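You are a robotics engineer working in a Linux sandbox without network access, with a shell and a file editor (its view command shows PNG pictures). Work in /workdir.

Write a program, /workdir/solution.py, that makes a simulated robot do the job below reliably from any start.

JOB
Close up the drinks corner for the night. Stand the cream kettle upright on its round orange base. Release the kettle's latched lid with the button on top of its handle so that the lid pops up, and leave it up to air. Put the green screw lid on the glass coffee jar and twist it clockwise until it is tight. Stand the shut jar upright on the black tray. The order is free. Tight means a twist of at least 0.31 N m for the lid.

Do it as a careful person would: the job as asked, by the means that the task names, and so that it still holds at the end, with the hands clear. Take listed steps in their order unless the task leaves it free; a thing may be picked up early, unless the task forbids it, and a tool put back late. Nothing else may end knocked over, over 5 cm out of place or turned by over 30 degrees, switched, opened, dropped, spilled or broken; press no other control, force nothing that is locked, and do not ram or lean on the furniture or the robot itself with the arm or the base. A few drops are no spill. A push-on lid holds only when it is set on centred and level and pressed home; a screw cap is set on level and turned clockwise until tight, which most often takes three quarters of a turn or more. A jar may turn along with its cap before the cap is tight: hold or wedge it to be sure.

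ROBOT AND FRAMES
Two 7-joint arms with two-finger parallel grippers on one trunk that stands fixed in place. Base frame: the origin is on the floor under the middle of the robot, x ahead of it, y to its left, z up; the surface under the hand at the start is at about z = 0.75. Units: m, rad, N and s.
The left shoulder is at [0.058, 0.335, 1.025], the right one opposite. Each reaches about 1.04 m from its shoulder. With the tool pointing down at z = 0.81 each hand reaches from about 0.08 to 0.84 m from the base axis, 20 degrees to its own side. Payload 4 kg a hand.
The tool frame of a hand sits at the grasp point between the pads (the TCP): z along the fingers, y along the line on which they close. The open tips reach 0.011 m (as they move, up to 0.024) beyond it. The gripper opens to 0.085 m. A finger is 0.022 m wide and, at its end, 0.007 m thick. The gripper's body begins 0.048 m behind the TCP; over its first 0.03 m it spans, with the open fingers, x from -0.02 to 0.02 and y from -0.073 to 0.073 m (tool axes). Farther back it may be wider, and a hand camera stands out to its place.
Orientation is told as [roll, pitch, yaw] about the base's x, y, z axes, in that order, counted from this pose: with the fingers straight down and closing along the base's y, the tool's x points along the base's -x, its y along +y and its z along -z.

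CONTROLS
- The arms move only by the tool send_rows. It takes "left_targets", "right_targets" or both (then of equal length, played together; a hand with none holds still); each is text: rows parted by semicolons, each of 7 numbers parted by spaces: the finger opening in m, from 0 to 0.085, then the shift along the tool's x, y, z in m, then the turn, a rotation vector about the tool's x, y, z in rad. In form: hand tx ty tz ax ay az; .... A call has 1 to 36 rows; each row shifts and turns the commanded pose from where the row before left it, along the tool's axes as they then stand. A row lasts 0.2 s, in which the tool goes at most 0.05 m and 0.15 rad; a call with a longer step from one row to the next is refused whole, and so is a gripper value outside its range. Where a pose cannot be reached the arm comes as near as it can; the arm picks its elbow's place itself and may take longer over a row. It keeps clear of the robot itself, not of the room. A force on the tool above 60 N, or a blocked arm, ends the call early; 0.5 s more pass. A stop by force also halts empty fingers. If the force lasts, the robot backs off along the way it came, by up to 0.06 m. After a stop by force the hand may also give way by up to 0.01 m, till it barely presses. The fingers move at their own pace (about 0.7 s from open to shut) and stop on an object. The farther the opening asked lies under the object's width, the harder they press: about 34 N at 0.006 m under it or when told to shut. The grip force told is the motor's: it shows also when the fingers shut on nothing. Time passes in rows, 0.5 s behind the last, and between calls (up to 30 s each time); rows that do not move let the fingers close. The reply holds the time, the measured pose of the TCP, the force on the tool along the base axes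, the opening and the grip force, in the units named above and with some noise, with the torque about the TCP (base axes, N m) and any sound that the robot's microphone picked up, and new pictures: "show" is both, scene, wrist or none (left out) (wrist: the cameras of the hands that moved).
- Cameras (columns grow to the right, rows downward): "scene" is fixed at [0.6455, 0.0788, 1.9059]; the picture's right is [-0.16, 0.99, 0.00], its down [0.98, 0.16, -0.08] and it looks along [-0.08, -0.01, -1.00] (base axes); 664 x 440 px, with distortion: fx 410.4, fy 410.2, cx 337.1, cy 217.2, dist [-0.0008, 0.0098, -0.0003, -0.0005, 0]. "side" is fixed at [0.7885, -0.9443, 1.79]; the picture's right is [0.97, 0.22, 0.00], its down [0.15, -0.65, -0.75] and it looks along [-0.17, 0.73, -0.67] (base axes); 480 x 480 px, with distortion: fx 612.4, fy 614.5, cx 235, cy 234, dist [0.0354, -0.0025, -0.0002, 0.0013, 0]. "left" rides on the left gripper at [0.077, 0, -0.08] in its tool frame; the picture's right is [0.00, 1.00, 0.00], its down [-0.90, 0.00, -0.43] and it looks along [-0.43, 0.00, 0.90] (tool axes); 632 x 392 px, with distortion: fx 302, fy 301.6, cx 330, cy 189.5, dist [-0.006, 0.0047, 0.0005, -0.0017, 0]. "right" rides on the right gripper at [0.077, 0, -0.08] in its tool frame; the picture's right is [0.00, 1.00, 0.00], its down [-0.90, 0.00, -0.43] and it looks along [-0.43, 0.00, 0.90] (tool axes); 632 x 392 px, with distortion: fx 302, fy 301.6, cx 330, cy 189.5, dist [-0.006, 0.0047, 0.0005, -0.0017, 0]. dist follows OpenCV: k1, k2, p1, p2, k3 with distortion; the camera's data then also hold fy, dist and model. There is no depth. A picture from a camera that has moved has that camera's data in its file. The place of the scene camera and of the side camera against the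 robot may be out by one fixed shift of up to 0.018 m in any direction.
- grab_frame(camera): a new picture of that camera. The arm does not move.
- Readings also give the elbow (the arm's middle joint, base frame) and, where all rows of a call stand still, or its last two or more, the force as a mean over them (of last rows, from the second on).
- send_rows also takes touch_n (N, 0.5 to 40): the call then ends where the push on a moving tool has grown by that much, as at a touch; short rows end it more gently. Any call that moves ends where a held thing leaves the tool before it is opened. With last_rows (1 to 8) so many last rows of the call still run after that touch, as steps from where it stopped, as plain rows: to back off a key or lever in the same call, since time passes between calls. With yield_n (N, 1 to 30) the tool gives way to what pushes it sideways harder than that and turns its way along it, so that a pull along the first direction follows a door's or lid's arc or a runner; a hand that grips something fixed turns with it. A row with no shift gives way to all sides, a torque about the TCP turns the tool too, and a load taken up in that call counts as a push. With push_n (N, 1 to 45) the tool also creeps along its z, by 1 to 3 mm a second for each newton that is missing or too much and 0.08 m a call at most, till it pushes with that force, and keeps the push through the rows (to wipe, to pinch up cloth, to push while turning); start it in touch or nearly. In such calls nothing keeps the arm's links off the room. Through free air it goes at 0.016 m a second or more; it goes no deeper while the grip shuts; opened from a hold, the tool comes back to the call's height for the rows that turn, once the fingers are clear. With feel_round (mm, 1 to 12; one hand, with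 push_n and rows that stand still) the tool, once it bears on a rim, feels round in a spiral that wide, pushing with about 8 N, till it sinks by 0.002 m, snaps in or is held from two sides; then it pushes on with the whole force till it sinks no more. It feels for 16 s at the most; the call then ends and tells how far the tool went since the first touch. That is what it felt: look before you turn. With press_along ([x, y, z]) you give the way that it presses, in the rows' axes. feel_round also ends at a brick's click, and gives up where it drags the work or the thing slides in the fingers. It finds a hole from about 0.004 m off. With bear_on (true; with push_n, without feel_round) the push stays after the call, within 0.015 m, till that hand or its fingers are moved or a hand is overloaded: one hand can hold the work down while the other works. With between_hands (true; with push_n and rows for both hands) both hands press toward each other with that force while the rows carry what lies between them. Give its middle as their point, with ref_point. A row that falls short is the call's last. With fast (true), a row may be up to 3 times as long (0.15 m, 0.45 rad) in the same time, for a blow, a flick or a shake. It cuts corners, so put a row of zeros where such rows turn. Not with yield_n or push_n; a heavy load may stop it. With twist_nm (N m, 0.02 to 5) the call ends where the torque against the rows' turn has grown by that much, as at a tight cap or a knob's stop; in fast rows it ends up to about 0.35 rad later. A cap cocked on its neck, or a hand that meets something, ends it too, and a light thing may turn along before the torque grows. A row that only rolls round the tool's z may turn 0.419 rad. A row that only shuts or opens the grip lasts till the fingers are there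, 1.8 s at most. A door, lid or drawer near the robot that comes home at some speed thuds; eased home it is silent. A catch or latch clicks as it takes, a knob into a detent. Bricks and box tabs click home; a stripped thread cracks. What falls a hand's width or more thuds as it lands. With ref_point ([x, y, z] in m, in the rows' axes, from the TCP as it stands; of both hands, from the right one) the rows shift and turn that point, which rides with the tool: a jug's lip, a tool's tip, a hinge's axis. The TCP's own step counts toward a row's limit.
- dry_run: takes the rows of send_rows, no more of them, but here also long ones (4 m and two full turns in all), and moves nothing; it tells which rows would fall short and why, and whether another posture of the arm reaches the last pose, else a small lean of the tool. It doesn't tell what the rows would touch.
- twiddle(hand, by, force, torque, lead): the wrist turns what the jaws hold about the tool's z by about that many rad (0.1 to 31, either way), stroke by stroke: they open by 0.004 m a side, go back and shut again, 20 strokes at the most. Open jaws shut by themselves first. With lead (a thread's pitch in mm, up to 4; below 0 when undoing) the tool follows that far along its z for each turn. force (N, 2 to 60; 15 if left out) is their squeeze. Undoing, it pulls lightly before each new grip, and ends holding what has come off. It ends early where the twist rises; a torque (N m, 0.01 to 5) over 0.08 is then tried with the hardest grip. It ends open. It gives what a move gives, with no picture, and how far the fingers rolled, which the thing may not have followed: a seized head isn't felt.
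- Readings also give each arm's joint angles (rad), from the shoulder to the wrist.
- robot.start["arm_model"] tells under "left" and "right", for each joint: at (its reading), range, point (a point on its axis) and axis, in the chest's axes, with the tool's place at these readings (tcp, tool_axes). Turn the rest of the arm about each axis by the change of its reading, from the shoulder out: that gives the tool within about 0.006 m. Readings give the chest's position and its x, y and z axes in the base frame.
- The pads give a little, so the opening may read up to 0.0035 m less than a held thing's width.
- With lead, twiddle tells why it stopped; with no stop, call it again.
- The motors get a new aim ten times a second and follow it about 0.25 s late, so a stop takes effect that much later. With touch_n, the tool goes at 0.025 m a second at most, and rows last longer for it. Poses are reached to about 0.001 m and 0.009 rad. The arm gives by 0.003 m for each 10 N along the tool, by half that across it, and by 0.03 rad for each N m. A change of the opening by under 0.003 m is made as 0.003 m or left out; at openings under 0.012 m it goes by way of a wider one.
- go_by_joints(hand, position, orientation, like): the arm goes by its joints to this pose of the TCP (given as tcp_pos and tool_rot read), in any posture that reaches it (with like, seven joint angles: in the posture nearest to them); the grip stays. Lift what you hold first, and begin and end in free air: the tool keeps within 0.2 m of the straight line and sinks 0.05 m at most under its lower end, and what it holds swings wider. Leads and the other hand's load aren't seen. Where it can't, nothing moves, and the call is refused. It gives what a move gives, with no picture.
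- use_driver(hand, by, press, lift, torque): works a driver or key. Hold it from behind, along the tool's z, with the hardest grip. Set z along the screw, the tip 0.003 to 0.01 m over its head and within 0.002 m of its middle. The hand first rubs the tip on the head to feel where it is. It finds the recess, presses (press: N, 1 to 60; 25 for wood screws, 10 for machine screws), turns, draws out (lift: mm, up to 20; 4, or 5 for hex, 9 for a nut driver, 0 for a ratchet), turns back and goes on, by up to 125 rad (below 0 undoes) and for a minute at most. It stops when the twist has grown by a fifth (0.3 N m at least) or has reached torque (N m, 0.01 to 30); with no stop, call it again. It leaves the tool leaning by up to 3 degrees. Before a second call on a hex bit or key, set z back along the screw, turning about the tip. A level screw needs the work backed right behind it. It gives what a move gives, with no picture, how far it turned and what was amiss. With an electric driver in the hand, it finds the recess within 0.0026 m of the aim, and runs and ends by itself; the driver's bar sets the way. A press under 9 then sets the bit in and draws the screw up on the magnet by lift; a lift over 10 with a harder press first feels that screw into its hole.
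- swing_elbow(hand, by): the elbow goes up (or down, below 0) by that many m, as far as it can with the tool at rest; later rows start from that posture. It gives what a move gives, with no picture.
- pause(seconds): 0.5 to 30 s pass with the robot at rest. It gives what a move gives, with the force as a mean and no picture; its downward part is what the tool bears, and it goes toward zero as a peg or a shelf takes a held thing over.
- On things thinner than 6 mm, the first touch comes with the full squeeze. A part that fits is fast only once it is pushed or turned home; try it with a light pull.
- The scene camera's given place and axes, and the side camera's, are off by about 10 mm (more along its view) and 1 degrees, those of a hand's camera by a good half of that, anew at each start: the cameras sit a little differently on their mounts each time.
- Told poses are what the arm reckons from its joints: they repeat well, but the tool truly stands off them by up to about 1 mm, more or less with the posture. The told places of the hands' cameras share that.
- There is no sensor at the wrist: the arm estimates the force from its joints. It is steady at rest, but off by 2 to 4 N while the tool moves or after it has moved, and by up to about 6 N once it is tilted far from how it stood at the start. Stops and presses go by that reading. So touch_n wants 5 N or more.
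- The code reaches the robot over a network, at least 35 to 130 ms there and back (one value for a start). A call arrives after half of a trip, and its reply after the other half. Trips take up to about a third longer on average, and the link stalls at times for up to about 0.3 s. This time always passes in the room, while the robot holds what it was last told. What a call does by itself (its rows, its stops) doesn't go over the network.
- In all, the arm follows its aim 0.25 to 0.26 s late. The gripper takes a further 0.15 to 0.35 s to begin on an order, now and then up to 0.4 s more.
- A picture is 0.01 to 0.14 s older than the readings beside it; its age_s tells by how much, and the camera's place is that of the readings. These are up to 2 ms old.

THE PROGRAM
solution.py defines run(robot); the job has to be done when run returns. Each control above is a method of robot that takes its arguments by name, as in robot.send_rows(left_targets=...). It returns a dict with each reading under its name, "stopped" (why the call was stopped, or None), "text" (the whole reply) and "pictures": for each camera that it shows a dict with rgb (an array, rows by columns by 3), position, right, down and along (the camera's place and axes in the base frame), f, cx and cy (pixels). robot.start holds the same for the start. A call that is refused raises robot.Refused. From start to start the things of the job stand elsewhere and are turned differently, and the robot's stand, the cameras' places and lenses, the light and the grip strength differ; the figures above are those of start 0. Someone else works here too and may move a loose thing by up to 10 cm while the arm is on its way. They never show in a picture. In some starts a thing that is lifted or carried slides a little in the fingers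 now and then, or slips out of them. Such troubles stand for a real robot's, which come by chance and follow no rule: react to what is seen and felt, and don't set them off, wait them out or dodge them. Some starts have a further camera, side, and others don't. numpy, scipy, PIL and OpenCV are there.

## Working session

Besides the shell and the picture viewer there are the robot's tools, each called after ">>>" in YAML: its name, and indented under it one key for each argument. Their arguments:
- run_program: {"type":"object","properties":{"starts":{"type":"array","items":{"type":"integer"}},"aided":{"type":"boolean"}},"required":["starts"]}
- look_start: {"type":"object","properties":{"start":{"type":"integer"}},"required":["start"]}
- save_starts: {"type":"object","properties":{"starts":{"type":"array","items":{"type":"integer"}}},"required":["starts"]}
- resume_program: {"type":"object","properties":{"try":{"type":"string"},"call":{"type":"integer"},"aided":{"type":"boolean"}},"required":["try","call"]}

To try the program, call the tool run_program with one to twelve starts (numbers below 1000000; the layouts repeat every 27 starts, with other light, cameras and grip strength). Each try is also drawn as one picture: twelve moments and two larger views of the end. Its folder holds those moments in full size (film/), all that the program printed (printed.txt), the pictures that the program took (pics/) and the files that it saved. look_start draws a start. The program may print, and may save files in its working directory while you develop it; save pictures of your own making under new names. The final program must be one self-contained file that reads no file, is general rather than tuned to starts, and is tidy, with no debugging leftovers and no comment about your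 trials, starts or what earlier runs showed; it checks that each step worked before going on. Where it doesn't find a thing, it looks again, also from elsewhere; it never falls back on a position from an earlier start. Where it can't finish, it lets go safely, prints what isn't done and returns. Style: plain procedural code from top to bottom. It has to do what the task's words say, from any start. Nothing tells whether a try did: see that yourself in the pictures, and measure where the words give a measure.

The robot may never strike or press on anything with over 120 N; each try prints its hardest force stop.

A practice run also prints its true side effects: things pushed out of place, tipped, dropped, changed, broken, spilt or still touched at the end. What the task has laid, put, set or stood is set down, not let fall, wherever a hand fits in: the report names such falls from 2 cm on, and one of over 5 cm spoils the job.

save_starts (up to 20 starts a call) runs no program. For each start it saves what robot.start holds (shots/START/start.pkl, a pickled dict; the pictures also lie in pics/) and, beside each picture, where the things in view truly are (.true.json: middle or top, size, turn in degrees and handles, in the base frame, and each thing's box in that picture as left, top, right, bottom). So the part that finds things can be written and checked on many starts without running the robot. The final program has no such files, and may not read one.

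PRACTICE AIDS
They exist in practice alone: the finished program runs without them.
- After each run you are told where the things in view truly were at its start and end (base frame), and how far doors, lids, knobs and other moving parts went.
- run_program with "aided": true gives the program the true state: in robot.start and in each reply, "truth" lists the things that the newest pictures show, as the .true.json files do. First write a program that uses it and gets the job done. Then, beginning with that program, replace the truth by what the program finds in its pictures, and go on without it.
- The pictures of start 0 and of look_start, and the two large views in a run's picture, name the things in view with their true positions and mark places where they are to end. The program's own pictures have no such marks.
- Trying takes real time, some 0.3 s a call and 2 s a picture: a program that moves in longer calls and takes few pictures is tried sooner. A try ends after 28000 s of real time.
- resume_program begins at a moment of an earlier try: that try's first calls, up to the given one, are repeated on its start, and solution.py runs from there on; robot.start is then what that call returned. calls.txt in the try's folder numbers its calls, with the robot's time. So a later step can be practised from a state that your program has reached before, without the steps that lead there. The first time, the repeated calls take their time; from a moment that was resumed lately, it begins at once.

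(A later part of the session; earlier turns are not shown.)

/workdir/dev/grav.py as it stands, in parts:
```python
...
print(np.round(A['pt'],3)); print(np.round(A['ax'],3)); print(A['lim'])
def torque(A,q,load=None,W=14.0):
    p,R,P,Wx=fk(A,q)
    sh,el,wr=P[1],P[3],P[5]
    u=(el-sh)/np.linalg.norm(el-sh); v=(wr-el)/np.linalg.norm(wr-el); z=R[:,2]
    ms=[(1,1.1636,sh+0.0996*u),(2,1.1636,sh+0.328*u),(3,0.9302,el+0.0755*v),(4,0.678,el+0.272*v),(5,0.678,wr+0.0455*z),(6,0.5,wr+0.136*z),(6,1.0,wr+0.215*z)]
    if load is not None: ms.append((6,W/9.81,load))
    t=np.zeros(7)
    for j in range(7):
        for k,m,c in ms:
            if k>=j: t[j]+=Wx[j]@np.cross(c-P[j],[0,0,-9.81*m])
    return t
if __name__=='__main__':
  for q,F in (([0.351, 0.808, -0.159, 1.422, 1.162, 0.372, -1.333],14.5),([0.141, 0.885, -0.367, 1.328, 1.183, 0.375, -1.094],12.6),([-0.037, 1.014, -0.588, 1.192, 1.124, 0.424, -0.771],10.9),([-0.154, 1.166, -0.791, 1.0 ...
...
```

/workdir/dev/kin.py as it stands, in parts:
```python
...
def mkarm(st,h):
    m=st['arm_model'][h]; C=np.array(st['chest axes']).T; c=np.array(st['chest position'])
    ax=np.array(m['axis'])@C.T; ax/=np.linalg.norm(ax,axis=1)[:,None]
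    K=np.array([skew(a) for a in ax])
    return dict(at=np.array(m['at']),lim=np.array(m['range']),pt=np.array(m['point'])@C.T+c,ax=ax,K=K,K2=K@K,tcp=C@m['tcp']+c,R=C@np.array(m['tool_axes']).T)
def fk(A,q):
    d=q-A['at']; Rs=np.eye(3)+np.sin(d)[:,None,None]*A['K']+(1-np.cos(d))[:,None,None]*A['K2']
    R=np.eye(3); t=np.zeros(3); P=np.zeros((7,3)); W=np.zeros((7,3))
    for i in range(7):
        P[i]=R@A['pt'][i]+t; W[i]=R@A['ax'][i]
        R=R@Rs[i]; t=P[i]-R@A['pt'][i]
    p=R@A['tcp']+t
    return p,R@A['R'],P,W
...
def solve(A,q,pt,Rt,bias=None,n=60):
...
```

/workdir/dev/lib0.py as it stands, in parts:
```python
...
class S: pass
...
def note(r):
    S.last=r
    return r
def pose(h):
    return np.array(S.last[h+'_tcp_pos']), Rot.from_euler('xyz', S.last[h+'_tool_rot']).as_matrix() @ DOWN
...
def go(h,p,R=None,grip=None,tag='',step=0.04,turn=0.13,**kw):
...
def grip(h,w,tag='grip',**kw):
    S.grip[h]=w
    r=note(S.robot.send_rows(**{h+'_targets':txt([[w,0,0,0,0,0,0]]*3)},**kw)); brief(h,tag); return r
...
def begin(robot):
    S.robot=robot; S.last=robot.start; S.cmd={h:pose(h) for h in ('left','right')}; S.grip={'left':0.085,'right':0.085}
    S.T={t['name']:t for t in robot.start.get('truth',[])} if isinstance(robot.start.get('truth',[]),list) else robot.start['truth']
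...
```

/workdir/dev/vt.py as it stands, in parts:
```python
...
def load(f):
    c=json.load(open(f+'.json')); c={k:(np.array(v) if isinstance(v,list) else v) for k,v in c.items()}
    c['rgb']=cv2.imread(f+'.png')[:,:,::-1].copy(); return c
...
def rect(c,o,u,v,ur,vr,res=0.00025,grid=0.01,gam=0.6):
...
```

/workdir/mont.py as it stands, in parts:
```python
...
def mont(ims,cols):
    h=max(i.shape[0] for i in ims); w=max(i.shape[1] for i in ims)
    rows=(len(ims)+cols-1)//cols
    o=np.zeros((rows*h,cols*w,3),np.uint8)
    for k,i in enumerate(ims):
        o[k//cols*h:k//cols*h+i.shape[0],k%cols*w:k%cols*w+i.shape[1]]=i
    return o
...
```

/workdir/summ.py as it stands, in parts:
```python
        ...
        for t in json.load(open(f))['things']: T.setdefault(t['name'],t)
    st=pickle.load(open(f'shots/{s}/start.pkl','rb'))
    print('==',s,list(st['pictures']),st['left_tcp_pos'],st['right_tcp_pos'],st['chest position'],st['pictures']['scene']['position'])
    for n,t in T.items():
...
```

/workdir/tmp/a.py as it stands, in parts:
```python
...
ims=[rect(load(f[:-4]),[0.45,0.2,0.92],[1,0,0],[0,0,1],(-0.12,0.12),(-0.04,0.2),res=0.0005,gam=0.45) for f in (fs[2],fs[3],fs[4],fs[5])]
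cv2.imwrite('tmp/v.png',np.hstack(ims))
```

```bash
cd /workdir; cat runs/012*/calls.txt | cut -c1-150; cat runs/010*/calls.txt | cut -c1-120 | head -20; cat dev/e6.py
```

```text
1 1.6 s send_rows
2 1.6 s grab_frame
3 15.8 s go_by_joints
4 17.8 s send_rows
5 20.2 s send_rows
6 21.8 s send_rows
7 21.8 s grab_frame
8 25.9 s send_rows
9 27.3 s send_rows
10 29.7 s send_rows
11 31.2 s send_rows
12 33.1 s send_rows
13 36.3 s send_rows
14 39.9 s pause
1 1.6 s send_rows
2 1.6 s grab_frame
3 15.8 s go_by_joints
4 17.8 s send_rows
5 20.2 s send_rows
6 21.8 s send_rows
7 21.8 s grab_frame
8 25.9 s send_rows
9 29.6 s send_rows
10 29.6 s grab_frame
11 31.3 s send_rows
12 31.4 s grab_frame
13 33.2 s send_rows
14 33.2 s grab_frame
15 33.3 s grab_frame
16 35.7 s send_rows
17 35.8 s grab_frame
18 36.8 s send_rows
19 36.9 s grab_frame
20 38.9 s send_rows
def brief(*a): pass
def kpose(robot):
    tr(robot.grab_frame(camera='side'),()); k=S.T['electric kettle']; l=S.T['kettle lid']
    top=np.array(l['centre']); c=np.array(k['centre']); pv=np.array(l['pivot'])
    d=pv-top; d[2]-=0.002; d/=np.linalg.norm(d)
    u=top-(c-0.017*d); u/=np.linalg.norm(u)
    return top-0.146*u,u,k
def run(robot):
    begin(robot); S.arms={h:mkarm(robot.start,h) for h in ('left','right')}
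    go('right',[0.4,-0.25,1.1],tag='park')
    th,hh,b=45,92,9
    r=robot.grab_frame(camera='side'); tr(r,())
    c=np.array(S.T['kettle lid']['centre']); ph=np.radians(S.T['electric kettle']['yaw']); d=np.array([np.cos(ph),np.sin(ph),0])
    B=np.array(S.T['kettle base']['top'])
    R=aim(ph+np.pi/2,np.radians(th),np.pi); p=np.array([c[0],c[1],0.75+hh/1000])+0.0955*d-b/1000*R[:,2]
    jump('left',p-0.08*R[:,2],R)
    grip('left',0.028)
    go('left',p,R,step=0.01)
    grip('left',0.0); shot('left')
    go('left',p+[0,0,0.06],R,step=0.005)
    Rz=Rot.from_euler('z',-0.35).as_matrix(); c[2]=0.75
    R=Rz@R; p=B+Rz@(p-c)+[0,0,0.03]
    go('left',p,R,step=0.015,turn=0.04)
    for off in [(0,0),(0.003,0),(0.006,0),(0.009,0),(0,0.005),(0,-0.005),(-0.007,0),(0,0)]:
        for i in range(2):
            f,u,k=kpose(robot); p,R=pose('left')
            Q=Rot.from_rotvec(np.cross(u,[0,0,1])).as_matrix()
            go('left',B+[off[0],off[1],0.025]+Q@(p-f),Q@R,step=0.005)
        f,u,k=kpose(robot); shot('left'); print('=== off',off,'foot',np.round((f-B)*1000,1),np.round(u,3),k['tilt'],'w',S.last['left_grip_width'],'F',S.last['left_wrist_force'])
        p,R=pose('left')
        r=go('left',p-[0,0,0.032],R,step=0.004,touch_n=9)
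        f,u,k=kpose(robot); print('   down',round(pose('left')[0][2]-p[2],4),'foot',np.round((f-B)*1000,1),k['tilt'],k['foot_top_z'],'w',S.last['left_grip_width'],'F',S.last['left_wrist_force'],r['stopped'])
        if off!=(0,0) or S.last['clock']<60: go('left',p,R,step=0.004)
    grip('left',0.03); p,R=pose('left'); go('left',p-0.08*R[:,2],R,step=0.01); shot('left')
    f,u,k=kpose(robot); print('set',np.round((f-B)*1000,1),k['tilt'],k['foot_top_z'])
    go('left',pose('left')[0]+[0,0,0.06]); grip('left',0.0)
    tr(shot('left'),()); bt=np.array(S.T['kettle lid button']['handles'][0]); ph=np.radians(k['yaw']); d=np.array([np.cos(ph),np.sin(ph),0])
    R=aim(ph+np.pi/2,np.radians(45),np.pi); p=bt+0.002*d-R@[-0.011,0,0.0245]
    go('left',p+[0,0,0.015],R); shot('left'); print(S.last['left_wrist_force'])
    r=go('left',p-[0,0,0.008],R,step=0.002,touch_n=8); print(r['text']); print('pressed',pose('left')[0]-p)
    tr(shot('left'),('kettle lid','kettle lid button','electric kettle'))
    r=go('left',p+[0,0,0.03]+0.02*d,R,step=0.01); print(r['text'][-300:])
    go('left',p-0.08*R[:,2]+0.04*d+[0,0,0.04],R,step=0.02)
    tr(shot('left'),('kettle lid','kettle lid button','electric kettle')); shot('side')
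```

```bash
cd /workdir; python - <<'E'
s=open('dev/grav.py').read()
t=s[s.index('def torque'):s.index("if __name__")]
open('dev/kin.py','a').write(t)
E
cat > dev/e8.py <<'E'
def rep(tag,z0):
    r=S.last; q=np.array(r['left_joint angles']); p,R=pose('left'); y=R[:,1]*np.sign(R[1,1]); t=torque(S.A,q,p+0.09*y)
    print(tag,'t',r['clock'],'p',r['left_tcp_pos'],'dz %.1f'%((p[2]-z0)*1000),'F',r['left_wrist_force'],'tq %.1f'%t[1],'q2',q[1],'el',r['left_elbow'],'STOP' if r['stopped'] else '')
def brief(*a): pass
def run(robot):
    begin(robot); S.grip['left']=0.0; S.A=mkarm(robot.start,'left')
    p,R=pose('left'); z0=p[2]+0.08
    go('left',p+[0,0,0.08],R,step=0.01); rep('up',z0)
    for i in range(8):
        go('left',pose('left')[0]+[0.02,0.005,0],R,step=0.01); rep('out',z0)
        for k in range(2):
            note(robot.pause(seconds=1.5)); rep('   p',z0)
        if pose('left')[0][2]<z0-0.05: break
    for i in range(4):
        go('left',pose('left')[0]+[-0.02,0,0],R,step=0.01); rep('in',z0)
        note(robot.pause(seconds=1.5)); rep('   p',z0)
E
cat dev/kin.py dev/lib0.py dev/e8.py > solution.py
```

```text
(no output)
```

>>> resume_program:
  try: "012_start0"
  call: 8

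```text
start 0: the program ran to its end; ended at 62 s after 21 calls; force stops 0; side effects: kettle is still touched; picture: runs/013_start0/film.png
truly, at the start (base frame, m): electric kettle middle [0.74, 0.123, 0.824], turned -90.0 degrees; kettle base top [0.933, 0.252, 0.766], turned -9.0 degrees; kettle lid middle [0.74, 0.14, 0.896], turned to 0.0 degrees (shut 0.0, open 80.0); coffee jar middle [0.383, 0.208, 0.804], turned 120.0 degrees; tea tray top [0.479, -0.115, 0.755], turned 96.0 degrees; desk light switch rocker middle [0.23, 0.484, 1.143], turned to 7.0 degrees (shut -7.0, open 7.0); leather tray middle [0.479, -0.115, 0.761], turned 96.0 degrees; lid middle [0.52, 0.2, 0.763], turned -90.0 degrees; kettle lid button middle [0.74, 0.067, 0.898], slid to -0.0 (shut 0.0, open 0.003)
truly, at the end (base frame, m): electric kettle middle [0.723, 0.148, 0.832], turned -89.0 degrees; kettle base top [0.933, 0.252, 0.766], turned -9.0 degrees; kettle lid middle [0.719, 0.166, 0.904], turned to 0.0 degrees (shut 0.0, open 80.0); coffee jar middle [0.383, 0.208, 0.804], turned 120.0 degrees; tea tray top [0.479, -0.115, 0.755], turned 96.0 degrees; kettle lid button middle [0.72, 0.094, 0.908], slid to -0.0 (shut 0.0, open 0.003); kettle switch middle [0.727, 0.084, 0.776], turned to -0.0 degrees (shut 0.0, open 14.0); stoneware cup middle [0.869, 0.025, 0.785], turned 44.0 degrees; stoneware cup middle [0.868, -0.063, 0.785], turned 111.0 degrees; lid middle [0.52, 0.2, 0.763], turned -90.0 degrees; stoneware cup middle [0.977, 0.029, 0.785], turned -90.0 degrees; mobile phone middle [0.713, 0.329, 0.755], turned -84.0 degrees; stoneware cup middle [0.968, -0.063, 0.785], turned -23.0 degrees; kettle cord middle [0.877, 0.294, 0.755];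 kettle base middle [0.933, 0.252, 0.764], turned -9.0 degrees; leather tray middle [0.479, -0.115, 0.761], turned 96.0 degrees
truly, parts that move: kettle lid turns from 0 (shut) to 80 (open) degrees: 0 at the start, 0 to 0 on the way, 0 at the end; desk light switch rocker turns from -7 (shut) to 7 (open) degrees: 7 at the start, 7 to 7 on the way, 7 at the end; kettle lid button slides from 0 (shut) to 3 (open) mm: -0 at the start, -0 to -0 on the way, -0 at the end; kettle switch turns from 0 (shut) to 14 (open) degrees: 0 at the start, 0 to 0 on the way, -0 at the end; earbud case lid turns from 0 (shut) to 100 (open) degrees: -0 at the start, -0 to -0 on the way, -0 at the end
up t 28.2 p [0.7331, 0.0455, 0.9875] dz -1.5 F [-1.5, 1.8, -11.6] tq 32.4 q2 0.681 el [0.302, 0.2247, 1.3531] 
out t 29.4 p [0.7535, 0.0505, 0.9882] dz -0.8 F [-1.7, 1.2, -13.2] tq 33.3 q2 0.714 el [0.3149, 0.2279, 1.3441] 
   p t 31.5 p [0.7539, 0.0507, 0.9885] dz -0.5 F [-1.8, 1.1, -13.1] tq 33.4 q2 0.714 el [0.3149, 0.2279, 1.3441] 
   p t 33.5 p [0.7539, 0.0507, 0.9885] dz -0.5 F [-1.7, 1.1, -13.1] tq 33.4 q2 0.714 el [0.3149, 0.2279, 1.3441] 
out t 34.7 p [0.7746, 0.0559, 0.9875] dz -1.5 F [-0.8, 1.0, -13.8] tq 34.3 q2 0.757 el [0.333, 0.2379, 1.3321] 
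   p t 36.8 p [0.7738, 0.0555, 0.9881] dz -0.9 F [-0.1, 1.3, -14.4] tq 34.3 q2 0.756 el [0.3321, 0.2368, 1.3322] 
   p t 38.8 p [0.7738, 0.0555, 0.9881] dz -0.9 F [-0.1, 1.3, -14.4] tq 34.3 q2 0.756 el [0.3321, 0.2368, 1.3322] 
out t 40.0 p [0.7936, 0.0608, 0.9869] dz -2.1 F [-0.1, 0.1, -12.7] tq 35.2 q2 0.794 el [0.3449, 0.2391, 1.3208] 
   p t 42.1 p [0.7939, 0.0608, 0.9874] dz -1.6 F [-0.4, -0.1, -12.1] tq 35.3 q2 0.794 el [0.3438, 0.239, 1.321] 
   p t 44.1 p [0.7938, 0.0608, 0.9874] dz -1.6 F [-0.4, 0.0, -12.1] tq 35.3 q2 0.794 el [0.3438, 0.239, 1.321] 
out t 45.3 p [0.8134, 0.0651, 0.9768] dz -12.2 F [-1.8, -0.1, -12.8] tq 36.3 q2 0.848 el [0.3609, 0.241, 1.305] 
   p t 46.7 p [0.7994, 0.0712, 0.8579] dz -131.1 F [0.6, 1.0, -12.0] tq 37.2 q2 1.007 el [0.4011, 0.235, 1.252] STOP
   p t 48.8 p [0.7978, 0.0701, 0.8578] dz -131.2 F [-0.2, -0.4, -12.0] tq 37.1 q2 1.004 el [0.4, 0.2341, 1.2532] 
in t 50.0 p [0.7778, 0.0692, 0.8588] dz -130.2 F [0.6, 1.1, -14.9] tq 34.9 q2 0.897 el [0.3539, 0.1831, 1.287] 
   p t 52.1 p [0.7786, 0.0697, 0.8592] dz -129.8 F [0.1, 1.6, -13.9] tq 34.9 q2 0.897 el [0.3549, 0.184, 1.2871] 
in t 53.2 p [0.7583, 0.0695, 0.8587] dz -130.3 F [-0.5, 1.9, -15.1] tq 33.8 q2 0.866 el [0.34, 0.173, 1.2969] 
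   p t 55.3 p [0.7585, 0.07, 0.859] dz -130.0 F [-0.2, 0.9, -15.4] tq 33.8 q2 0.864 el [0.34, 0.1732, 1.298] 
in t 56.7 p [0.738, 0.0701, 0.8589] dz -130.1 F [-2.0, -0.1, -13.2] tq 32.6 q2 0.836 el [0.323, 0.1609, 1.306] 
   p t 58.8 p [0.7381, 0.0694, 0.8591] dz -129.9 F [-2.2, -0.8, -13.2] tq 32.6 q2 0.836 el [0.323, 0.1609, 1.306] 
in t 59.9 p [0.7181, 0.0683, 0.8593] dz -129.7 F [0.2, 0.0, -15.2] tq 31.3 q2 0.813 el [0.306, 0.147, 1.3129] 
   p t 62.0 p [0.718, 0.0693, 0.8595] dz -129.5 F [0.1, 0.8, -15.2] tq 31.3 q2 0.812 el [0.305, 0.1471, 1.3141]
```

```bash
cd /workdir; cat > dev/tops.py <<'E'
import sys,glob; sys.path.insert(0,'dev'); sys.path.insert(0,'.')
from vt import *; from mont import mont
ims=[]
for s in map(int,sys.argv[1].split(',')):
    st=pickle.load(open(f'shots/{s}/start.pkl','rb')); best=None
    cam=sys.argv[2] if len(sys.argv)>2 else ('side' if 'side' in st['pictures'] else 'scene')
    c=st['pictures'][cam]; c={k:(np.array(v) if isinstance(v,list) else v) for k,v in c.items()}
    im=rect(c,[0,0,0.76],[1,0,0],[0,1,0],(0.55,1.1),(0.0,0.56),res=0.0013,grid=0.1,gam=0.7)
    cv2.putText(im,str(s),(380,420),0,0.7,(0,0,255),2); ims.append(im)
cv2.imwrite('tmp/v.png',mont(ims,4))
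E
python dev/tops.py 0,2,4,6,9,14,20,24,26,21,17,25 scene
```

```text
(no output)
```

View /workdir/tmp/v.png

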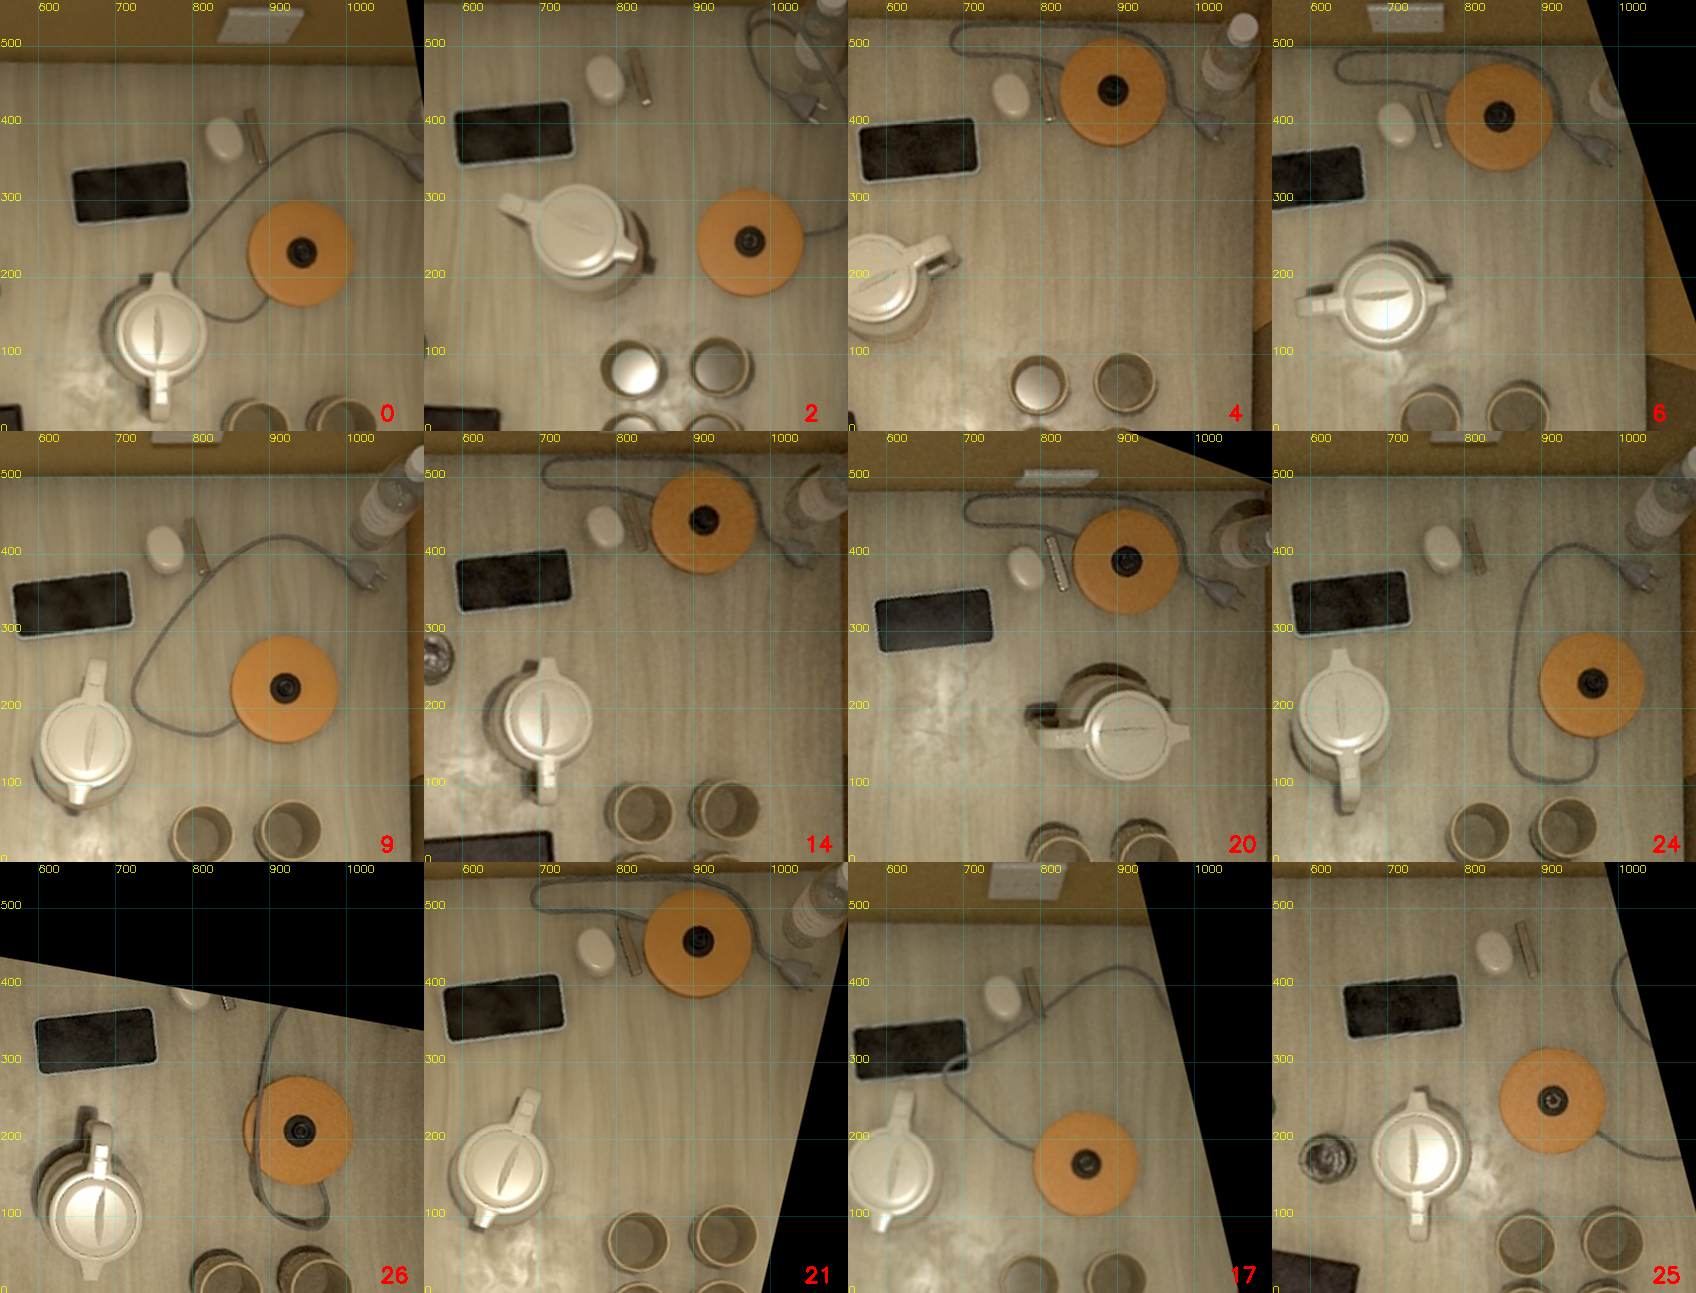

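```bash
cd /workdir; cat > dev/t1.py <<'E'
import sys; sys.path.insert(0,'dev')
from kin import *
np.set_printoptions(precision=3,suppress=True,linewidth=150)
for s in (0,5):
  st=pickle.load(open(f'shots/{s}/start.pkl','rb'))
  for h in ('left','right'):
    A=mkarm(st,h); p,R,P,W=fk(A,np.zeros(7)); print(h,p,'\n',R,'\n',np.hstack([P,W]))
print(st.keys()); print(st['arm_model']['left'].keys())
E
python dev/t1.py | head -24;  python dev/t1.py | tail -2
```

```text
left [0.06  0.329 2.069] 
 [[-1. -0. -0.]
 [ 0. -1.  0.]
 [-0.  0.  1.]] 
 [[ 0.06   0.33   0.896  0.     0.    -1.   ]
 [ 0.06   0.335  1.025  0.     1.     0.   ]
 [ 0.06   0.342  1.235  0.    -0.     1.   ]
 [ 0.06   0.335  1.445  0.     1.     0.   ]
 [ 0.06   0.329  1.654 -0.    -0.     1.   ]
 [ 0.06   0.329  1.76   0.     1.    -0.   ]
 [ 0.06   0.329  1.927 -0.     0.     1.   ]]
right [ 0.06  -0.329  2.069] 
 [[-1. -0.  0.]
 [ 0. -1. -0.]
 [ 0. -0.  1.]] 
 [[ 0.06  -0.33   0.896  0.     0.     1.   ]
 [ 0.06  -0.335  1.025  0.     1.     0.   ]
 [ 0.06  -0.342  1.235  0.     0.    -1.   ]
 [ 0.06  -0.335  1.445  0.     1.     0.   ]
 [ 0.06  -0.329  1.654 -0.     0.    -1.   ]
 [ 0.06  -0.329  1.76   0.     1.     0.   ]
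 [ 0.06  -0.329  1.927 -0.     0.    -1.   ]]
left [0.06  0.329 2.069] 
 [[-1. -0.  0.]
dict_keys(['stopped', 'text', 'clock', 'left_tcp_pos', 'left_tool_rot', 'left_wrist_force', 'left_moment', 'left_grip_width', 'left_grasp_force', 'left_joint angles', 'left_elbow', 'right_tcp_pos', 'right_tool_rot', 'right_wrist_force', 'right_moment', 'right_grip_width', 'right_grasp_force', 'right_joint angles', 'right_elbow', 'chest position', 'chest axes', 'pictures', 'arm_model'])
dict_keys(['at', 'range', 'point', 'axis', 'slides', 'tcp', 'tool_axes'])
```

```bash
cd /workdir; cat > dev/kin2.py <<'E'
import numpy as np
from scipy.spatial.transform import Rotation as Rot
DOWN = np.diag([-1.0, 1.0, -1.0])
UP = np.array([0.0, 0.0, 1.0])
def unit(v): return v / np.linalg.norm(v, axis=-1, keepdims=True)
def along(a): return np.array([np.cos(a), np.sin(a), 0.0])
def wrap(a): return (a + np.pi) % (2 * np.pi) - np.pi
def spin(v): return Rot.from_rotvec(v).as_matrix()
def chain(arm, q):
    d = np.atleast_2d(q) - arm['at']
    turns = np.eye(3) + np.sin(d)[..., None, None] * arm['K'] + (1 - np.cos(d))[..., None, None] * (arm['K'] @ arm['K'])
    R, t, points, axes = np.tile(np.eye(3), (len(d), 1, 1)), np.zeros((len(d), 3)), [], []
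    for i in range(7):
        points.append(R @ arm['point'][i] + t)
        axes.append(R @ arm['axis'][i])
        R = R @ turns[:, i]
        t = points[i] - R @ arm['point'][i]
    return R @ arm['tcp'] + t, R @ arm['R'], np.stack(points, 1), np.stack(axes, 1)
def make_arm(start, hand):
    m, C, c = start['arm_model'][hand], np.array(start['chest axes']).T, np.array(start['chest position'])
    axis = unit(np.array(m['axis']) @ C.T)
    arm = dict(at=np.array(m['at']), range=np.array(m['range']), point=np.array(m['point']) @ C.T + c, axis=axis,
               K=np.cross(np.eye(3), axis[:, None]), tcp=C @ m['tcp'] + c, R=C @ np.array(m['tool_axes']).T)
    p, R, P, W = (v[0] for v in chain(arm, np.zeros(7)))
    arm.update(R0=R, sign=np.sign(W.sum(1)), shoulder=np.r_[P[0, :2], P[1, 2]], lengths=np.diff([P[1, 2], P[3, 2], P[5, 2], p[2]]), side=np.sign(P[0, 1]))
    return arm
def zyz(M, flip):
    return np.stack([np.arctan2(flip * M[:, 1, 2], flip * M[:, 0, 2]), flip * np.arccos(np.clip(M[:, 2, 2], -1, 1)),
                     np.arctan2(flip * M[:, 2, 1], -flip * M[:, 2, 0])], 1)
def postures(arm, p, R, swivel, flip=1):
    """swivel>0: elbow inward"""
    swivel = np.atleast_1d(swivel); n = len(swivel)
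    p, R = np.broadcast_to(p, (n, 3)), np.broadcast_to(R, (n, 3, 3))
    upper, fore, hand = arm['lengths']
    d = p - hand * R[:, :, 2] - arm['shoulder']
    far = np.clip(np.linalg.norm(d, axis=1, keepdims=True), 0.2, upper + fore - 0.002)
    d = unit(d); top = unit(UP - d * d[:, 2:]); a = (upper ** 2 - fore ** 2 + far ** 2) / (2 * far)
    u = unit(a * d + np.sqrt(upper ** 2 - a ** 2) * (np.cos(swivel)[:, None] * top + arm['side'] * np.sin(swivel)[:, None] * np.cross(d, top)))
    v = unit(far * d - upper * u); w = unit(np.cross(u, v))
    q = arm['sign'] * np.column_stack([zyz(np.stack([np.cross(w, u), w, u], 2), 1), np.arccos(np.sum(u * v, 1)),
                                       zyz(np.stack([np.cross(w, v), w, v], 1) @ R @ arm['R0'].T, flip)])
    for _ in range(4):
        tp, tR, P, W = chain(arm, q)
        J = np.concatenate([np.cross(W, tp[:, None] - P), W], 2)
        e = np.concatenate([p - tp, 0.5 * np.cross(tR, R, axis=1).sum(2)], 1)
        q = q + (J @ np.linalg.solve(J.transpose(0, 2, 1) @ J + 1e-4 * np.eye(6), e[..., None]))[..., 0]
    return wrap(q), np.abs(e).max(1) < 0.001
def shoulder_torque(arm, q, load_at=None, weight=14.0):
    p, R, P, W = chain(arm, q)
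    s, e, w = P[:, 1], P[:, 3], P[:, 5]
    m = 9.81 * (1.183 * (e - s) + 4.788 * (e - s) * 0 + 3.788 * (e - s) + (0.81 + 2.178) * (w - e) + 1.016 * (p - w))
    if load_at is not None: m = m + weight * (p + R @ load_at - s)
    return np.abs(np.sum(W[:, 1] * np.cross(m, UP), 1))
def aim(heading, tilt=0.0, roll=np.pi):
    return Rot.from_euler('ZY', [heading, -tilt]).as_matrix() @ DOWN @ spin(roll * UP)
E
cat > dev/t2.py <<'E'
import sys,time; sys.path.insert(0,'dev')
import pickle, kin
from kin2 import *
np.set_printoptions(precision=2,suppress=True,linewidth=150)
st=pickle.load(open('shots/0/start.pkl','rb')); A=make_arm(st,'left'); A0=kin.mkarm(st,'left'); B=make_arm(st,'right')
print(A['lengths'],A['sign'],B['sign'])
R=aim(0,np.radians(60)); p=np.array([0.887,0.152,0.88]); sw=np.radians(np.arange(0,121,15.))
t=time.time(); q,ok=postures(A,p,R,sw); print(time.time()-t)
ld=R.T@[0,0.095,-0.03]
for i in range(len(sw)): print(ok[i],q[i],chain(A,q[i])[2][0,3],shoulder_torque(A,q[i],ld),kin.torque(A0,q[i],p+R@ld)[1])
q,ok=postures(B,p*[1,-1,1],R,sw); print(q[3],ok,chain(B,q[3])[2][0,3])
E
python dev/t2.py
```

```text
[0.42 0.31 0.31] [-1.  1.  1.  1.  1.  1.  1.] [ 1.  1. -1.  1. -1.  1. -1.]
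0.0017099380493164062
True [ 0.31  1.01  0.    1.31  2.21  0.33 -2.39] [0.4  0.23 1.25] [38.05] 38.041851939243024
True [ 0.47  1.02  0.31  1.32  2.49  0.2  -2.88] [0.38 0.17 1.24] [37.23] 37.22234884754759
True [ 0.61  1.07  0.6   1.33 -2.94  0.15  2.36] [0.37 0.12 1.22] [36.] 35.98519359237771
True [ 0.72  1.16  0.87  1.33 -2.32  0.25  1.54] [0.36 0.08 1.19] [34.69] 34.672780446181804
True [ 0.81  1.27  1.12  1.34 -2.16  0.39  1.17] [0.34 0.04 1.14] [33.59] 33.5745843594224
True [ 0.86  1.4   1.36  1.34 -2.14  0.55  0.94] [0.34 0.02 1.09] [32.87] 32.8537956795404
True [ 0.88  1.53  1.59  1.34 -2.18  0.7   0.76] [0.34 0.01 1.03] [32.6] 32.57919318083129
True [ 0.87  1.67  1.81  1.34 -2.25  0.85  0.59] [0.34 0.02 0.98] [32.78] 32.763244811823746
True [ 0.82  1.81  2.05  1.34 -2.33  0.98  0.43] [0.35 0.04 0.92] [33.42] 33.399116931200375
[ 0.73  1.16  0.87  1.33 -2.32  0.25  1.54] [ True  True  True  True  True  True  True  True  True] [ 0.35 -0.08  1.19]
```

```bash
cd /workdir; cat > dev/lib1.py <<'E'
import cv2, pickle, time
np.set_printoptions(precision=4,suppress=True,linewidth=170)
class S: pass
LOG=[]
def note(r):
    S.last=r
    for t in r.get('truth',[]): S.T[t['name']]=t
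    return r
def pose(h): return np.array(S.last[h+'_tcp_pos']), Rot.from_euler('xyz', S.last[h+'_tool_rot']).as_matrix() @ DOWN
def joints(h): return np.array(S.last[h+'_joint angles'])
def txt(rows): return '; '.join(' '.join('%.5f'%v for v in r) for r in rows)
def brief(h,tag=''):
    r=S.last
    if tag: print(tag,h,'t',r['clock'],'p',r[h+'_tcp_pos'],'r',r[h+'_tool_rot'],'F',r[h+'_wrist_force'],'M',r[h+'_moment'],'w',r[h+'_grip_width'],r[h+'_grasp_force'],'q',np.round(joints(h),2),'STOP '+r['stopped'] if r['stopped'] else '')
def go(h,q,Q=None,grip=None,tag='',step=0.03,turn=0.1,**kw):
    if grip is not None: S.grip[h]=grip
    p,R=S.cmd[h]; q=np.array(q,float)
    if Q is None: Q=R
    rv=Rot.from_matrix(R.T@Q).as_rotvec(); n=max(1,int(np.ceil(max(np.linalg.norm(q-p)/step,np.linalg.norm(rv)/turn))))
    rows=[[S.grip[h],*((R@spin(rv*i/n)).T@(q-p)/n),*(rv/n)] for i in range(n)]
    for i in range(0,len(rows),36):
        r=note(S.robot.send_rows(**{h+'_targets':txt(rows[i:i+36])},**kw))
        if r['stopped']: break
    S.cmd[h]=pose(h) if r['stopped'] else (q,Q)
    brief(h,tag); return r
def grip(h,w,tag='',**kw):
    S.grip[h]=w
    r=note(S.robot.send_rows(**{h+'_targets':txt([[w,0,0,0,0,0,0]]*3)},**kw)); brief(h,tag); return r
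def shot(cam,tag=''):
    r=S.robot.grab_frame(camera=cam)
    for t in r.get('truth',[]): S.T[t['name']]=t
    LOG.append((tag,cam,r,{k:v for k,v in S.last.items() if k not in ('pictures','truth','arm_model')})); pickle.dump(LOG,open('log.pkl','wb')); return r
def begin(robot):
    S.robot=robot; S.T={}; note(robot.start); S.cmd={h:pose(h) for h in ('left','right')}; S.grip={'left':0.085,'right':0.085}
    S.arm={h:make_arm(robot.start,h) for h in ('left','right')}
def jump(h,p,R,sw=0.0,flip=1,tag=''):
    q,ok=postures(S.arm[h],np.array(p,float),R,np.radians(sw),flip)
    if not ok[0]: print('IK bad',q)
    r=note(S.robot.go_by_joints(hand=h,position=[float(v) for v in p],orientation=[float(v) for v in Rot.from_matrix(R@DOWN).as_euler('xyz')],like=[float(v) for v in q[0]]))
    if np.abs(joints(h)-q[0]).max()>0.05: print('posture differs',q[0],joints(h))
    S.cmd[h]=(np.array(p,float),R); brief(h,tag); return r
def kpose():
    shot('side' if 'side' in S.robot.start['pictures'] or getattr(S,'side',0) else 'left'); k=S.T['electric kettle']; l=S.T['kettle lid']
    top=np.array(l['centre']); c=np.array(k['centre']); pv=np.array(l['pivot'])
    d=pv-top; d[2]-=0.002; d/=np.linalg.norm(d)
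    u=top-(c-0.017*d); u/=np.linalg.norm(u)
    return top-0.146*u,u,k
E
cat > dev/e9.py <<'E'
def run(robot):
    begin(robot)
    go('right',[0.35,-0.42,1.15],tag='park')
    first=True
    for th,hc,b in ((55,99,9),(55,99,13),(65,103,9),(65,103,13),(65,103,3),(75,106,9),(75,106,13),(60,101,9)):
        f,u,k=kpose(); ph=np.radians(k['yaw']); d=along(ph)
        R=aim(ph+np.pi/2,np.radians(th)); p=np.array([f[0],f[1],0.75+hc/1000])+0.0955*d-b/1000*R[:,2]
        if first: jump('left',p-0.07*R[:,2]+[0,0,0.05],R,70,tag='jump'); first=False
        jump('left',p-0.07*R[:,2],R,70)
        grip('left',0.028); go('left',p,R,step=0.01); grip('left',0.0); w0=S.last['left_grip_width'],S.last['left_grasp_force']
        shot('left','closed')
        go('left',p+[0,0,0.04],R,step=0.005); f1,u1,k1=kpose(); w1=S.last['left_grip_width']
        for i in range(2): go('left',p+[0.03,0.03,0.05],R,step=0.015); go('left',p+[0,0,0.04],R,step=0.015)
        note(robot.pause(seconds=10)); f2,u2,k2=kpose(); shot('left','held')
        print(th,hc,b,w0,'lift: tilt',k1['tilt'],'yaw',k1['yaw']-k['yaw'],np.round((f1-f)*1000,1),w1,'| later',k2['tilt'],k2['yaw']-k['yaw'],np.round((f2-f)*1000,1),np.round(u2,3),S.last['left_grip_width'])
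        if th==60: break
        go('left',p,R,step=0.005); grip('left',0.028); go('left',p-0.07*R[:,2],R,step=0.015)
E
cat dev/kin2.py dev/lib1.py dev/e9.py > solution.py
```

```text
(no output)
```

>>> run_program:
  starts: [1]
  aided: true

```text
start 1: the program ran to its end; ended at 295 s after 143 calls; force stops 0; side effects: kettle is still touched; picture: runs/014_start1/film.png
truly, at the start (base frame, m): electric kettle middle [0.69, 0.123, 0.824], turned -90.0 degrees; kettle base top [0.887, 0.247, 0.766], turned -88.0 degrees; kettle lid middle [0.69, 0.14, 0.896], turned to 0.0 degrees (shut 0.0, open 80.0); coffee jar middle [0.415, 0.286, 0.804], turned -80.0 degrees; tea tray top [0.423, -0.069, 0.755], turned 63.0 degrees; desk light switch rocker middle [0.18, 0.485, 1.143], turned to 7.0 degrees (shut -7.0, open 7.0); leather tray middle [0.423, -0.069, 0.761], turned 63.0 degrees; kettle lid button middle [0.69, 0.067, 0.898], slid to -0.0 (shut 0.0, open 0.003)
truly, at the end (base frame, m): electric kettle middle [0.664, 0.11, 0.842], turned -70.0 degrees; kettle base top [0.887, 0.247, 0.766], turned -88.0 degrees; kettle lid middle [0.662, 0.146, 0.907], turned to 0.0 degrees (shut 0.0, open 80.0); coffee jar middle [0.415, 0.286, 0.804], turned -80.0 degrees; tea tray top [0.423, -0.069, 0.755], turned 63.0 degrees; kettle lid button middle [0.686, 0.081, 0.927], slid to -0.0 (shut 0.0, open 0.003); kettle switch middle [0.682, 0.037, 0.802], turned to -0.0 degrees (shut 0.0, open 14.0); stoneware cup middle [0.819, 0.025, 0.785], turned 44.0 degrees; stoneware cup middle [0.818, -0.063, 0.785], turned 111.0 degrees; stoneware cup middle [0.927, 0.029, 0.785], turned -90.0 degrees; stoneware cup middle [0.918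, -0.063, 0.785], turned -23.0 degrees; lid middle [0.47, 0.2, 0.763], turned -90.0 degrees; mobile phone middle [0.663, 0.329, 0.755], turned -84.0 degrees; kettle base middle [0.887, 0.247, 0.764], turned -88.0 degrees; leather tray middle [0.423, -0.069, 0.761], turned 63.0 degrees; earbud case lid middle [0.782, 0.396, 0.77], turned to -0.0 degrees (shut 0.0, open 100.0)
truly, parts that move: kettle lid turns from 0 (shut) to 80 (open) degrees: 0 at the start, 0 to 0 on the way, 0 at the end; desk light switch rocker turns from -7 (shut) to 7 (open) degrees: 7 at the start, 7 to 7 on the way, 7 at the end; kettle lid button slides from 0 (shut) to 3 (open) mm: -0 at the start, -0 to -0 on the way, -0 at the end; kettle switch turns from 0 (shut) to 14 (open) degrees: -0 at the start, -0 to -0 on the way, -0 at the end; top desk drawer slides from 0 (shut) to 360 (open) mm: 0 at the start, 0 to 0 on the way, 0 at the end; earbud case lid turns from 0 (shut) to 100 (open) degrees: -0 at the start, -0 to -0 on the way, -0 at the end
park right t 3.8 p [0.3496, -0.4194, 1.1489] r [0.004, 0.0, 0.002] F [0.5, 0.8, 1.4] M [-0.13, -0.07, 0.11] w 0.0852 0.0 q [ 1.32 -0.32  1.23  1.58  0.29  1.66  3.06] 
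jump left t 11.1 p [0.625, 0.0446, 0.9446] r [0.0, 0.957, 3.137] F [0.2, 0.2, 1.7] M [-0.27, 0.24, -0.06] w 0.0852 0.0 q [ 1.54  1.12  1.48  1.94 -1.79  0.48  0.76] 
55 99 9 (0.0144, 22.5) lift: tilt 13 yaw 8.0 [-17.1 -28.4  20. ] 0.0204 | later 14 9.0 [-20.1 -27.3  19. ] [0.049 0.228 0.972] 0.0208
55 99 13 (0.0149, 23.2) lift: tilt 16 yaw 10.0 [-20.6 -34.3  16.7] 0.0211 | later 15 10.0 [-21.7 -30.   18.6] [0.046 0.246 0.968] 0.0216
posture differs [ 1.5872  1.3141  1.3151  1.9923 -2.5721  0.2779  1.2464] [ 1.595  1.339  1.34   1.991 -2.487  0.291  1.141]
65 103 9 (0.0144, 22.5) lift: tilt 12 yaw 6.0 [-12.4 -26.   20.4] 0.0196 | later 13 6.0 [-15.  -27.6  19.5] [0.029 0.217 0.976] 0.0199
posture differs [ 1.607   1.3133  1.3168  1.9684 -2.4287  0.2136  1.0818] [ 1.611  1.326  1.333  1.969 -2.358  0.225  1.004]
65 103 13 (0.0144, 23.0) lift: tilt 13 yaw 5.0 [-12.4 -27.6  20.5] 0.0196 | later 15 7.0 [-17.  -31.   18.7] [0.051 0.247 0.968] 0.0208
posture differs [ 1.59    1.3253  1.3065  1.9139 -2.2135  0.161   0.8422] [ 1.585  1.309  1.29   1.911 -2.258  0.145  0.895]
65 103 3 (0.0144, 23.1) lift: tilt 13 yaw 5.0 [ -8.9 -28.2  21.4] 0.0196 | later 13 6.0 [-11.5 -27.8  20.6] [0.003 0.22  0.975] 0.0199
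75 106 9 (0.0144, 22.7) lift: tilt 14 yaw 4.0 [ -2.8 -29.8  17.1] 0.0199 | later 14 4.0 [ -4.2 -30.8  19.6] [-0.015  0.248  0.969] 0.0204
75 106 13 (0.0149, 23.0) lift: tilt 13 yaw 4.0 [ -3.3 -28.6  17.6] 0.0196 | later 17 5.0 [ -7.3 -35.1  16.8] [0.003 0.279 0.96 ] 0.0216
posture differs [ 1.5817  1.2808  1.3506  1.8491 -1.3803  0.2402  0.0423] [ 1.576  1.26   1.321  1.845 -1.309  0.208 -0.016]
60 101 9 (0.0144, 23.0) lift: tilt 13 yaw 7.0 [-12.1 -29.2  20.3] 0.0199 | later 17 9.0 [-17.7 -36.8  17.2] [0.05  0.284 0.958] 0.0216
```

```bash
cd /workdir; cat > dev/e10.py <<'E'
def run(robot):
    begin(robot); S.side=1
    for th,be,hc,b,under in ((65,35,88,10,2),(65,40,85,10,2),(75,40,88,11,2),(75,45,86,11,2),(55,30,88,10,2),(55,35,84,10,2),(70,40,86,10,3)):
        f,u,k=kpose(); ph=np.radians(k['yaw']); d=along(ph); be_=np.radians(be)
        R=aim(ph+np.pi/2,np.radians(th)); R=R@spin(be_*np.sign(R[:,1]@d)*UP); assert R[:,0]@d>0
        p=np.array([f[0],f[1],0.75+hc/1000])+0.0955*d-b/1000*R[:,2]
        w=(0.0143+0.022*np.sin(be_))/np.cos(be_)
        jump('left',p-0.07*R[:,2],R,80)
        grip('left',w+0.008); go('left',p,R,step=0.008); F=S.last['left_wrist_force']; f0,u0,k0=kpose(); grip('left',w-under/1000); w0=S.last['left_grip_width'],S.last['left_grasp_force']
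        shot('left','closed')
        go('left',p+[0,0,0.04],R,step=0.005); f1,u1,k1=kpose(); w1=S.last['left_grip_width'],S.last['left_grasp_force']
        for i in range(2): go('left',p+[0.03,0.03,0.05],R,step=0.015); go('left',p+[0,0,0.04],R,step=0.015)
        note(robot.pause(seconds=10)); f2,u2,k2=kpose(); shot('left','held')
        print(th,be,hc,b,'w %.1f'%(w*1000),'in',np.round((f0-f)*1000),w0,'lift: tilt',k1['tilt'],'yaw',k1['yaw']-k['yaw'],np.round((f1-f)*1000,1),w1,'| later',k2['tilt'],k2['yaw']-k['yaw'],np.round((f2-f)*1000,1),np.round(u2,3),S.last['left_grip_width'])
        if th==70: break
        go('left',p,R,step=0.005); grip('left',w+0.008); go('left',p-0.07*R[:,2],R,step=0.015)
E
cat dev/kin2.py dev/lib1.py dev/e10.py > solution.py; head -5 runs/014*/calls.txt
```

```text
1 3.8 s send_rows
2 3.9 s grab_frame
3 11.1 s go_by_joints
4 12.6 s go_by_joints
5 15.0 s send_rows
```

>>> resume_program:
  try: "014_start1"
  call: 3
  aided: true

```text
start 1: the program crashed; ended at 184 s after 97 calls; force stops 0; side effects: none; picture: runs/015_start1/film.png
truly, at the start (base frame, m): electric kettle middle [0.69, 0.123, 0.824], turned -90.0 degrees; kettle base top [0.887, 0.247, 0.766], turned -88.0 degrees; kettle lid middle [0.69, 0.14, 0.896], turned to 0.0 degrees (shut 0.0, open 80.0); coffee jar middle [0.415, 0.286, 0.804], turned -80.0 degrees; tea tray top [0.423, -0.069, 0.755], turned 63.0 degrees; desk light switch rocker middle [0.18, 0.485, 1.143], turned to 7.0 degrees (shut -7.0, open 7.0); leather tray middle [0.423, -0.069, 0.761], turned 63.0 degrees; kettle lid button middle [0.69, 0.067, 0.898], slid to -0.0 (shut 0.0, open 0.003)
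truly, at the end (base frame, m): electric kettle middle [0.777, 0.146, 0.824], turned -30.0 degrees; kettle base top [0.887, 0.247, 0.766], turned -88.0 degrees; kettle lid middle [0.762, 0.154, 0.896], turned to 0.0 degrees (shut 0.0, open 80.0); coffee jar middle [0.415, 0.286, 0.804], turned -80.0 degrees; tea tray top [0.423, -0.069, 0.755], turned 63.0 degrees; kettle lid button middle [0.826, 0.118, 0.898], slid to -0.0 (shut 0.0, open 0.003); stoneware cup middle [0.835, 0.023, 0.785], turned 28.0 degrees; stoneware cup middle [0.818, -0.063, 0.785], turned 111.0 degrees; kettle switch middle [0.831, 0.115, 0.765], turned to 0.0 degrees (shut 0.0, open 14.0); stoneware cup middle [0.927, 0.029, 0.785], turned -90.0 degrees; stoneware cup middle [0.918, -0.063, 0.785], turned -23.0 degrees; kettle base middle [0.887, 0.247, 0.764], turned -88.0 degrees; lid middle [0.47, 0.2, 0.763], turned -90.0 degrees; mobile phone middle [0.663, 0.329, 0.755], turned -84.0 degrees; leather tray middle [0.423, -0.069, 0.761], turned 63.0 degrees; earbud case lid middle [0.782, 0.396, 0.77], turned to -0.0 degrees (shut 0.0, open 100.0)
truly, parts that move: kettle lid turns from 0 (shut) to 80 (open) degrees: 0 at the start, 0 to 0 on the way, 0 at the end; desk light switch rocker turns from -7 (shut) to 7 (open) degrees: 7 at the start, 7 to 7 on the way, 7 at the end; kettle lid button slides from 0 (shut) to 3 (open) mm: -0 at the start, -0 to -0 on the way, -0 at the end; kettle switch turns from 0 (shut) to 14 (open) degrees: -0 at the start, -0 to -0 on the way, 0 at the end; top desk drawer slides from 0 (shut) to 360 (open) mm: 0 at the start, 0 to 0 on the way, 0 at the end; earbud case lid turns from 0 (shut) to 100 (open) degrees: -0 at the start, -0 to -0 on the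 way, -0 at the end
posture differs [ 1.5976  1.4554  1.4201  2.0587 -2.5193  0.4937  1.7329] [ 1.602  1.487  1.456  2.061 -2.464  0.525  1.66 ]
65 35 88 10 w 32.9 in [0. 0. 0.] (0.0316, 16.7) lift: tilt 1 yaw -1.0 [ 1.6 -0.  40. ] (0.0316, 22.9) | later 1 -1.0 [ 3.6  2.  41.1] [-0.018 -0.027  0.999] 0.0316
posture differs [ 1.5872  1.4606  1.4147  2.0705 -2.5639  0.5258  1.869 ] [ 1.593  1.496  1.447  2.072 -2.52   0.55   1.799]
65 40 85 10 w 37.1 in [-1.  0.  0.] (0.0413, 1.7) lift: tilt 0 yaw 5.0 [ 5.6 -4.1  0. ] (0.034, 0.0) | later 0 31.0 [31.   8.2  0. ] [ 0.01  -0.008  1.   ] 0.0348
75 40 88 11 w 37.1 in [0. 0. 0.] (0.036, 16.9) lift: tilt 0 yaw -1.0 [ 3.3  1.1 39. ] (0.036, 22.8) | later 1 -1.0 [ 1.7  3.4 41. ] [ 0.005 -0.025  1.   ] 0.036
75 45 86 11 w 42.2 in [0. 0. 0.] (0.0496, 1.5) lift: tilt 5 yaw 3.0 [ -6.3 -12.   23.3] (0.0473, 20.3) | later 4 2.0 [-5.7 -8.5 25.2] [0.026 0.049 0.998] 0.046
posture differs [ 1.295   1.4117  1.4536  1.2244 -0.6627  0.7918 -0.4073] [ 1.288  1.388  1.41   1.222 -0.602  0.775 -0.445]
55 30 88 10 w 29.2 in [2. 1. 0.] (0.0283, 16.5) lift: tilt 17 yaw 10.0 [ 29.1 -16.8  17. ] (0.0252, 6.0) | later 0 30.0 [37.4  8.2 -0. ] [-0.002 -0.004  1.   ] 0.0271
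IK bad [[-0.3417  1.5719  1.4599 -2.4083 -0.6389  2.9225 -1.7049]]
Traceback (most recent call last):
  File "solution.py", line 110, in run
    jump('left',p-0.07*R[:,2],R,80)
    ~~~~^^^^^^^^^^^^^^^^^^^^^^^^^^^
  File "solution.py", line 94, in jump
    r=note(S.robot.go_by_joints(hand=h,position=[float(v) for v in p],orientation=[float(v) for v in Rot.from_matrix(R@DOWN).as_euler('xyz')],like=[float(v) for v in q[0]]))
           ~~~~~~~~~~~~~~~~~~~~^^^^^^^^^^^^^^^^^^^^^^^^^^^^^^^^^^^^^^^^^^^^^^^^^^^^^^^^^^^^^^^^^^^^^^^^^^^^^^^^^^^^^^^^^^^^^^^^^^^^^^^^^^^^^^^^^^^^^^^^^^^^^^^^^^^^^^^^^^^^^
Refused: it found no way there; nothing moved
```

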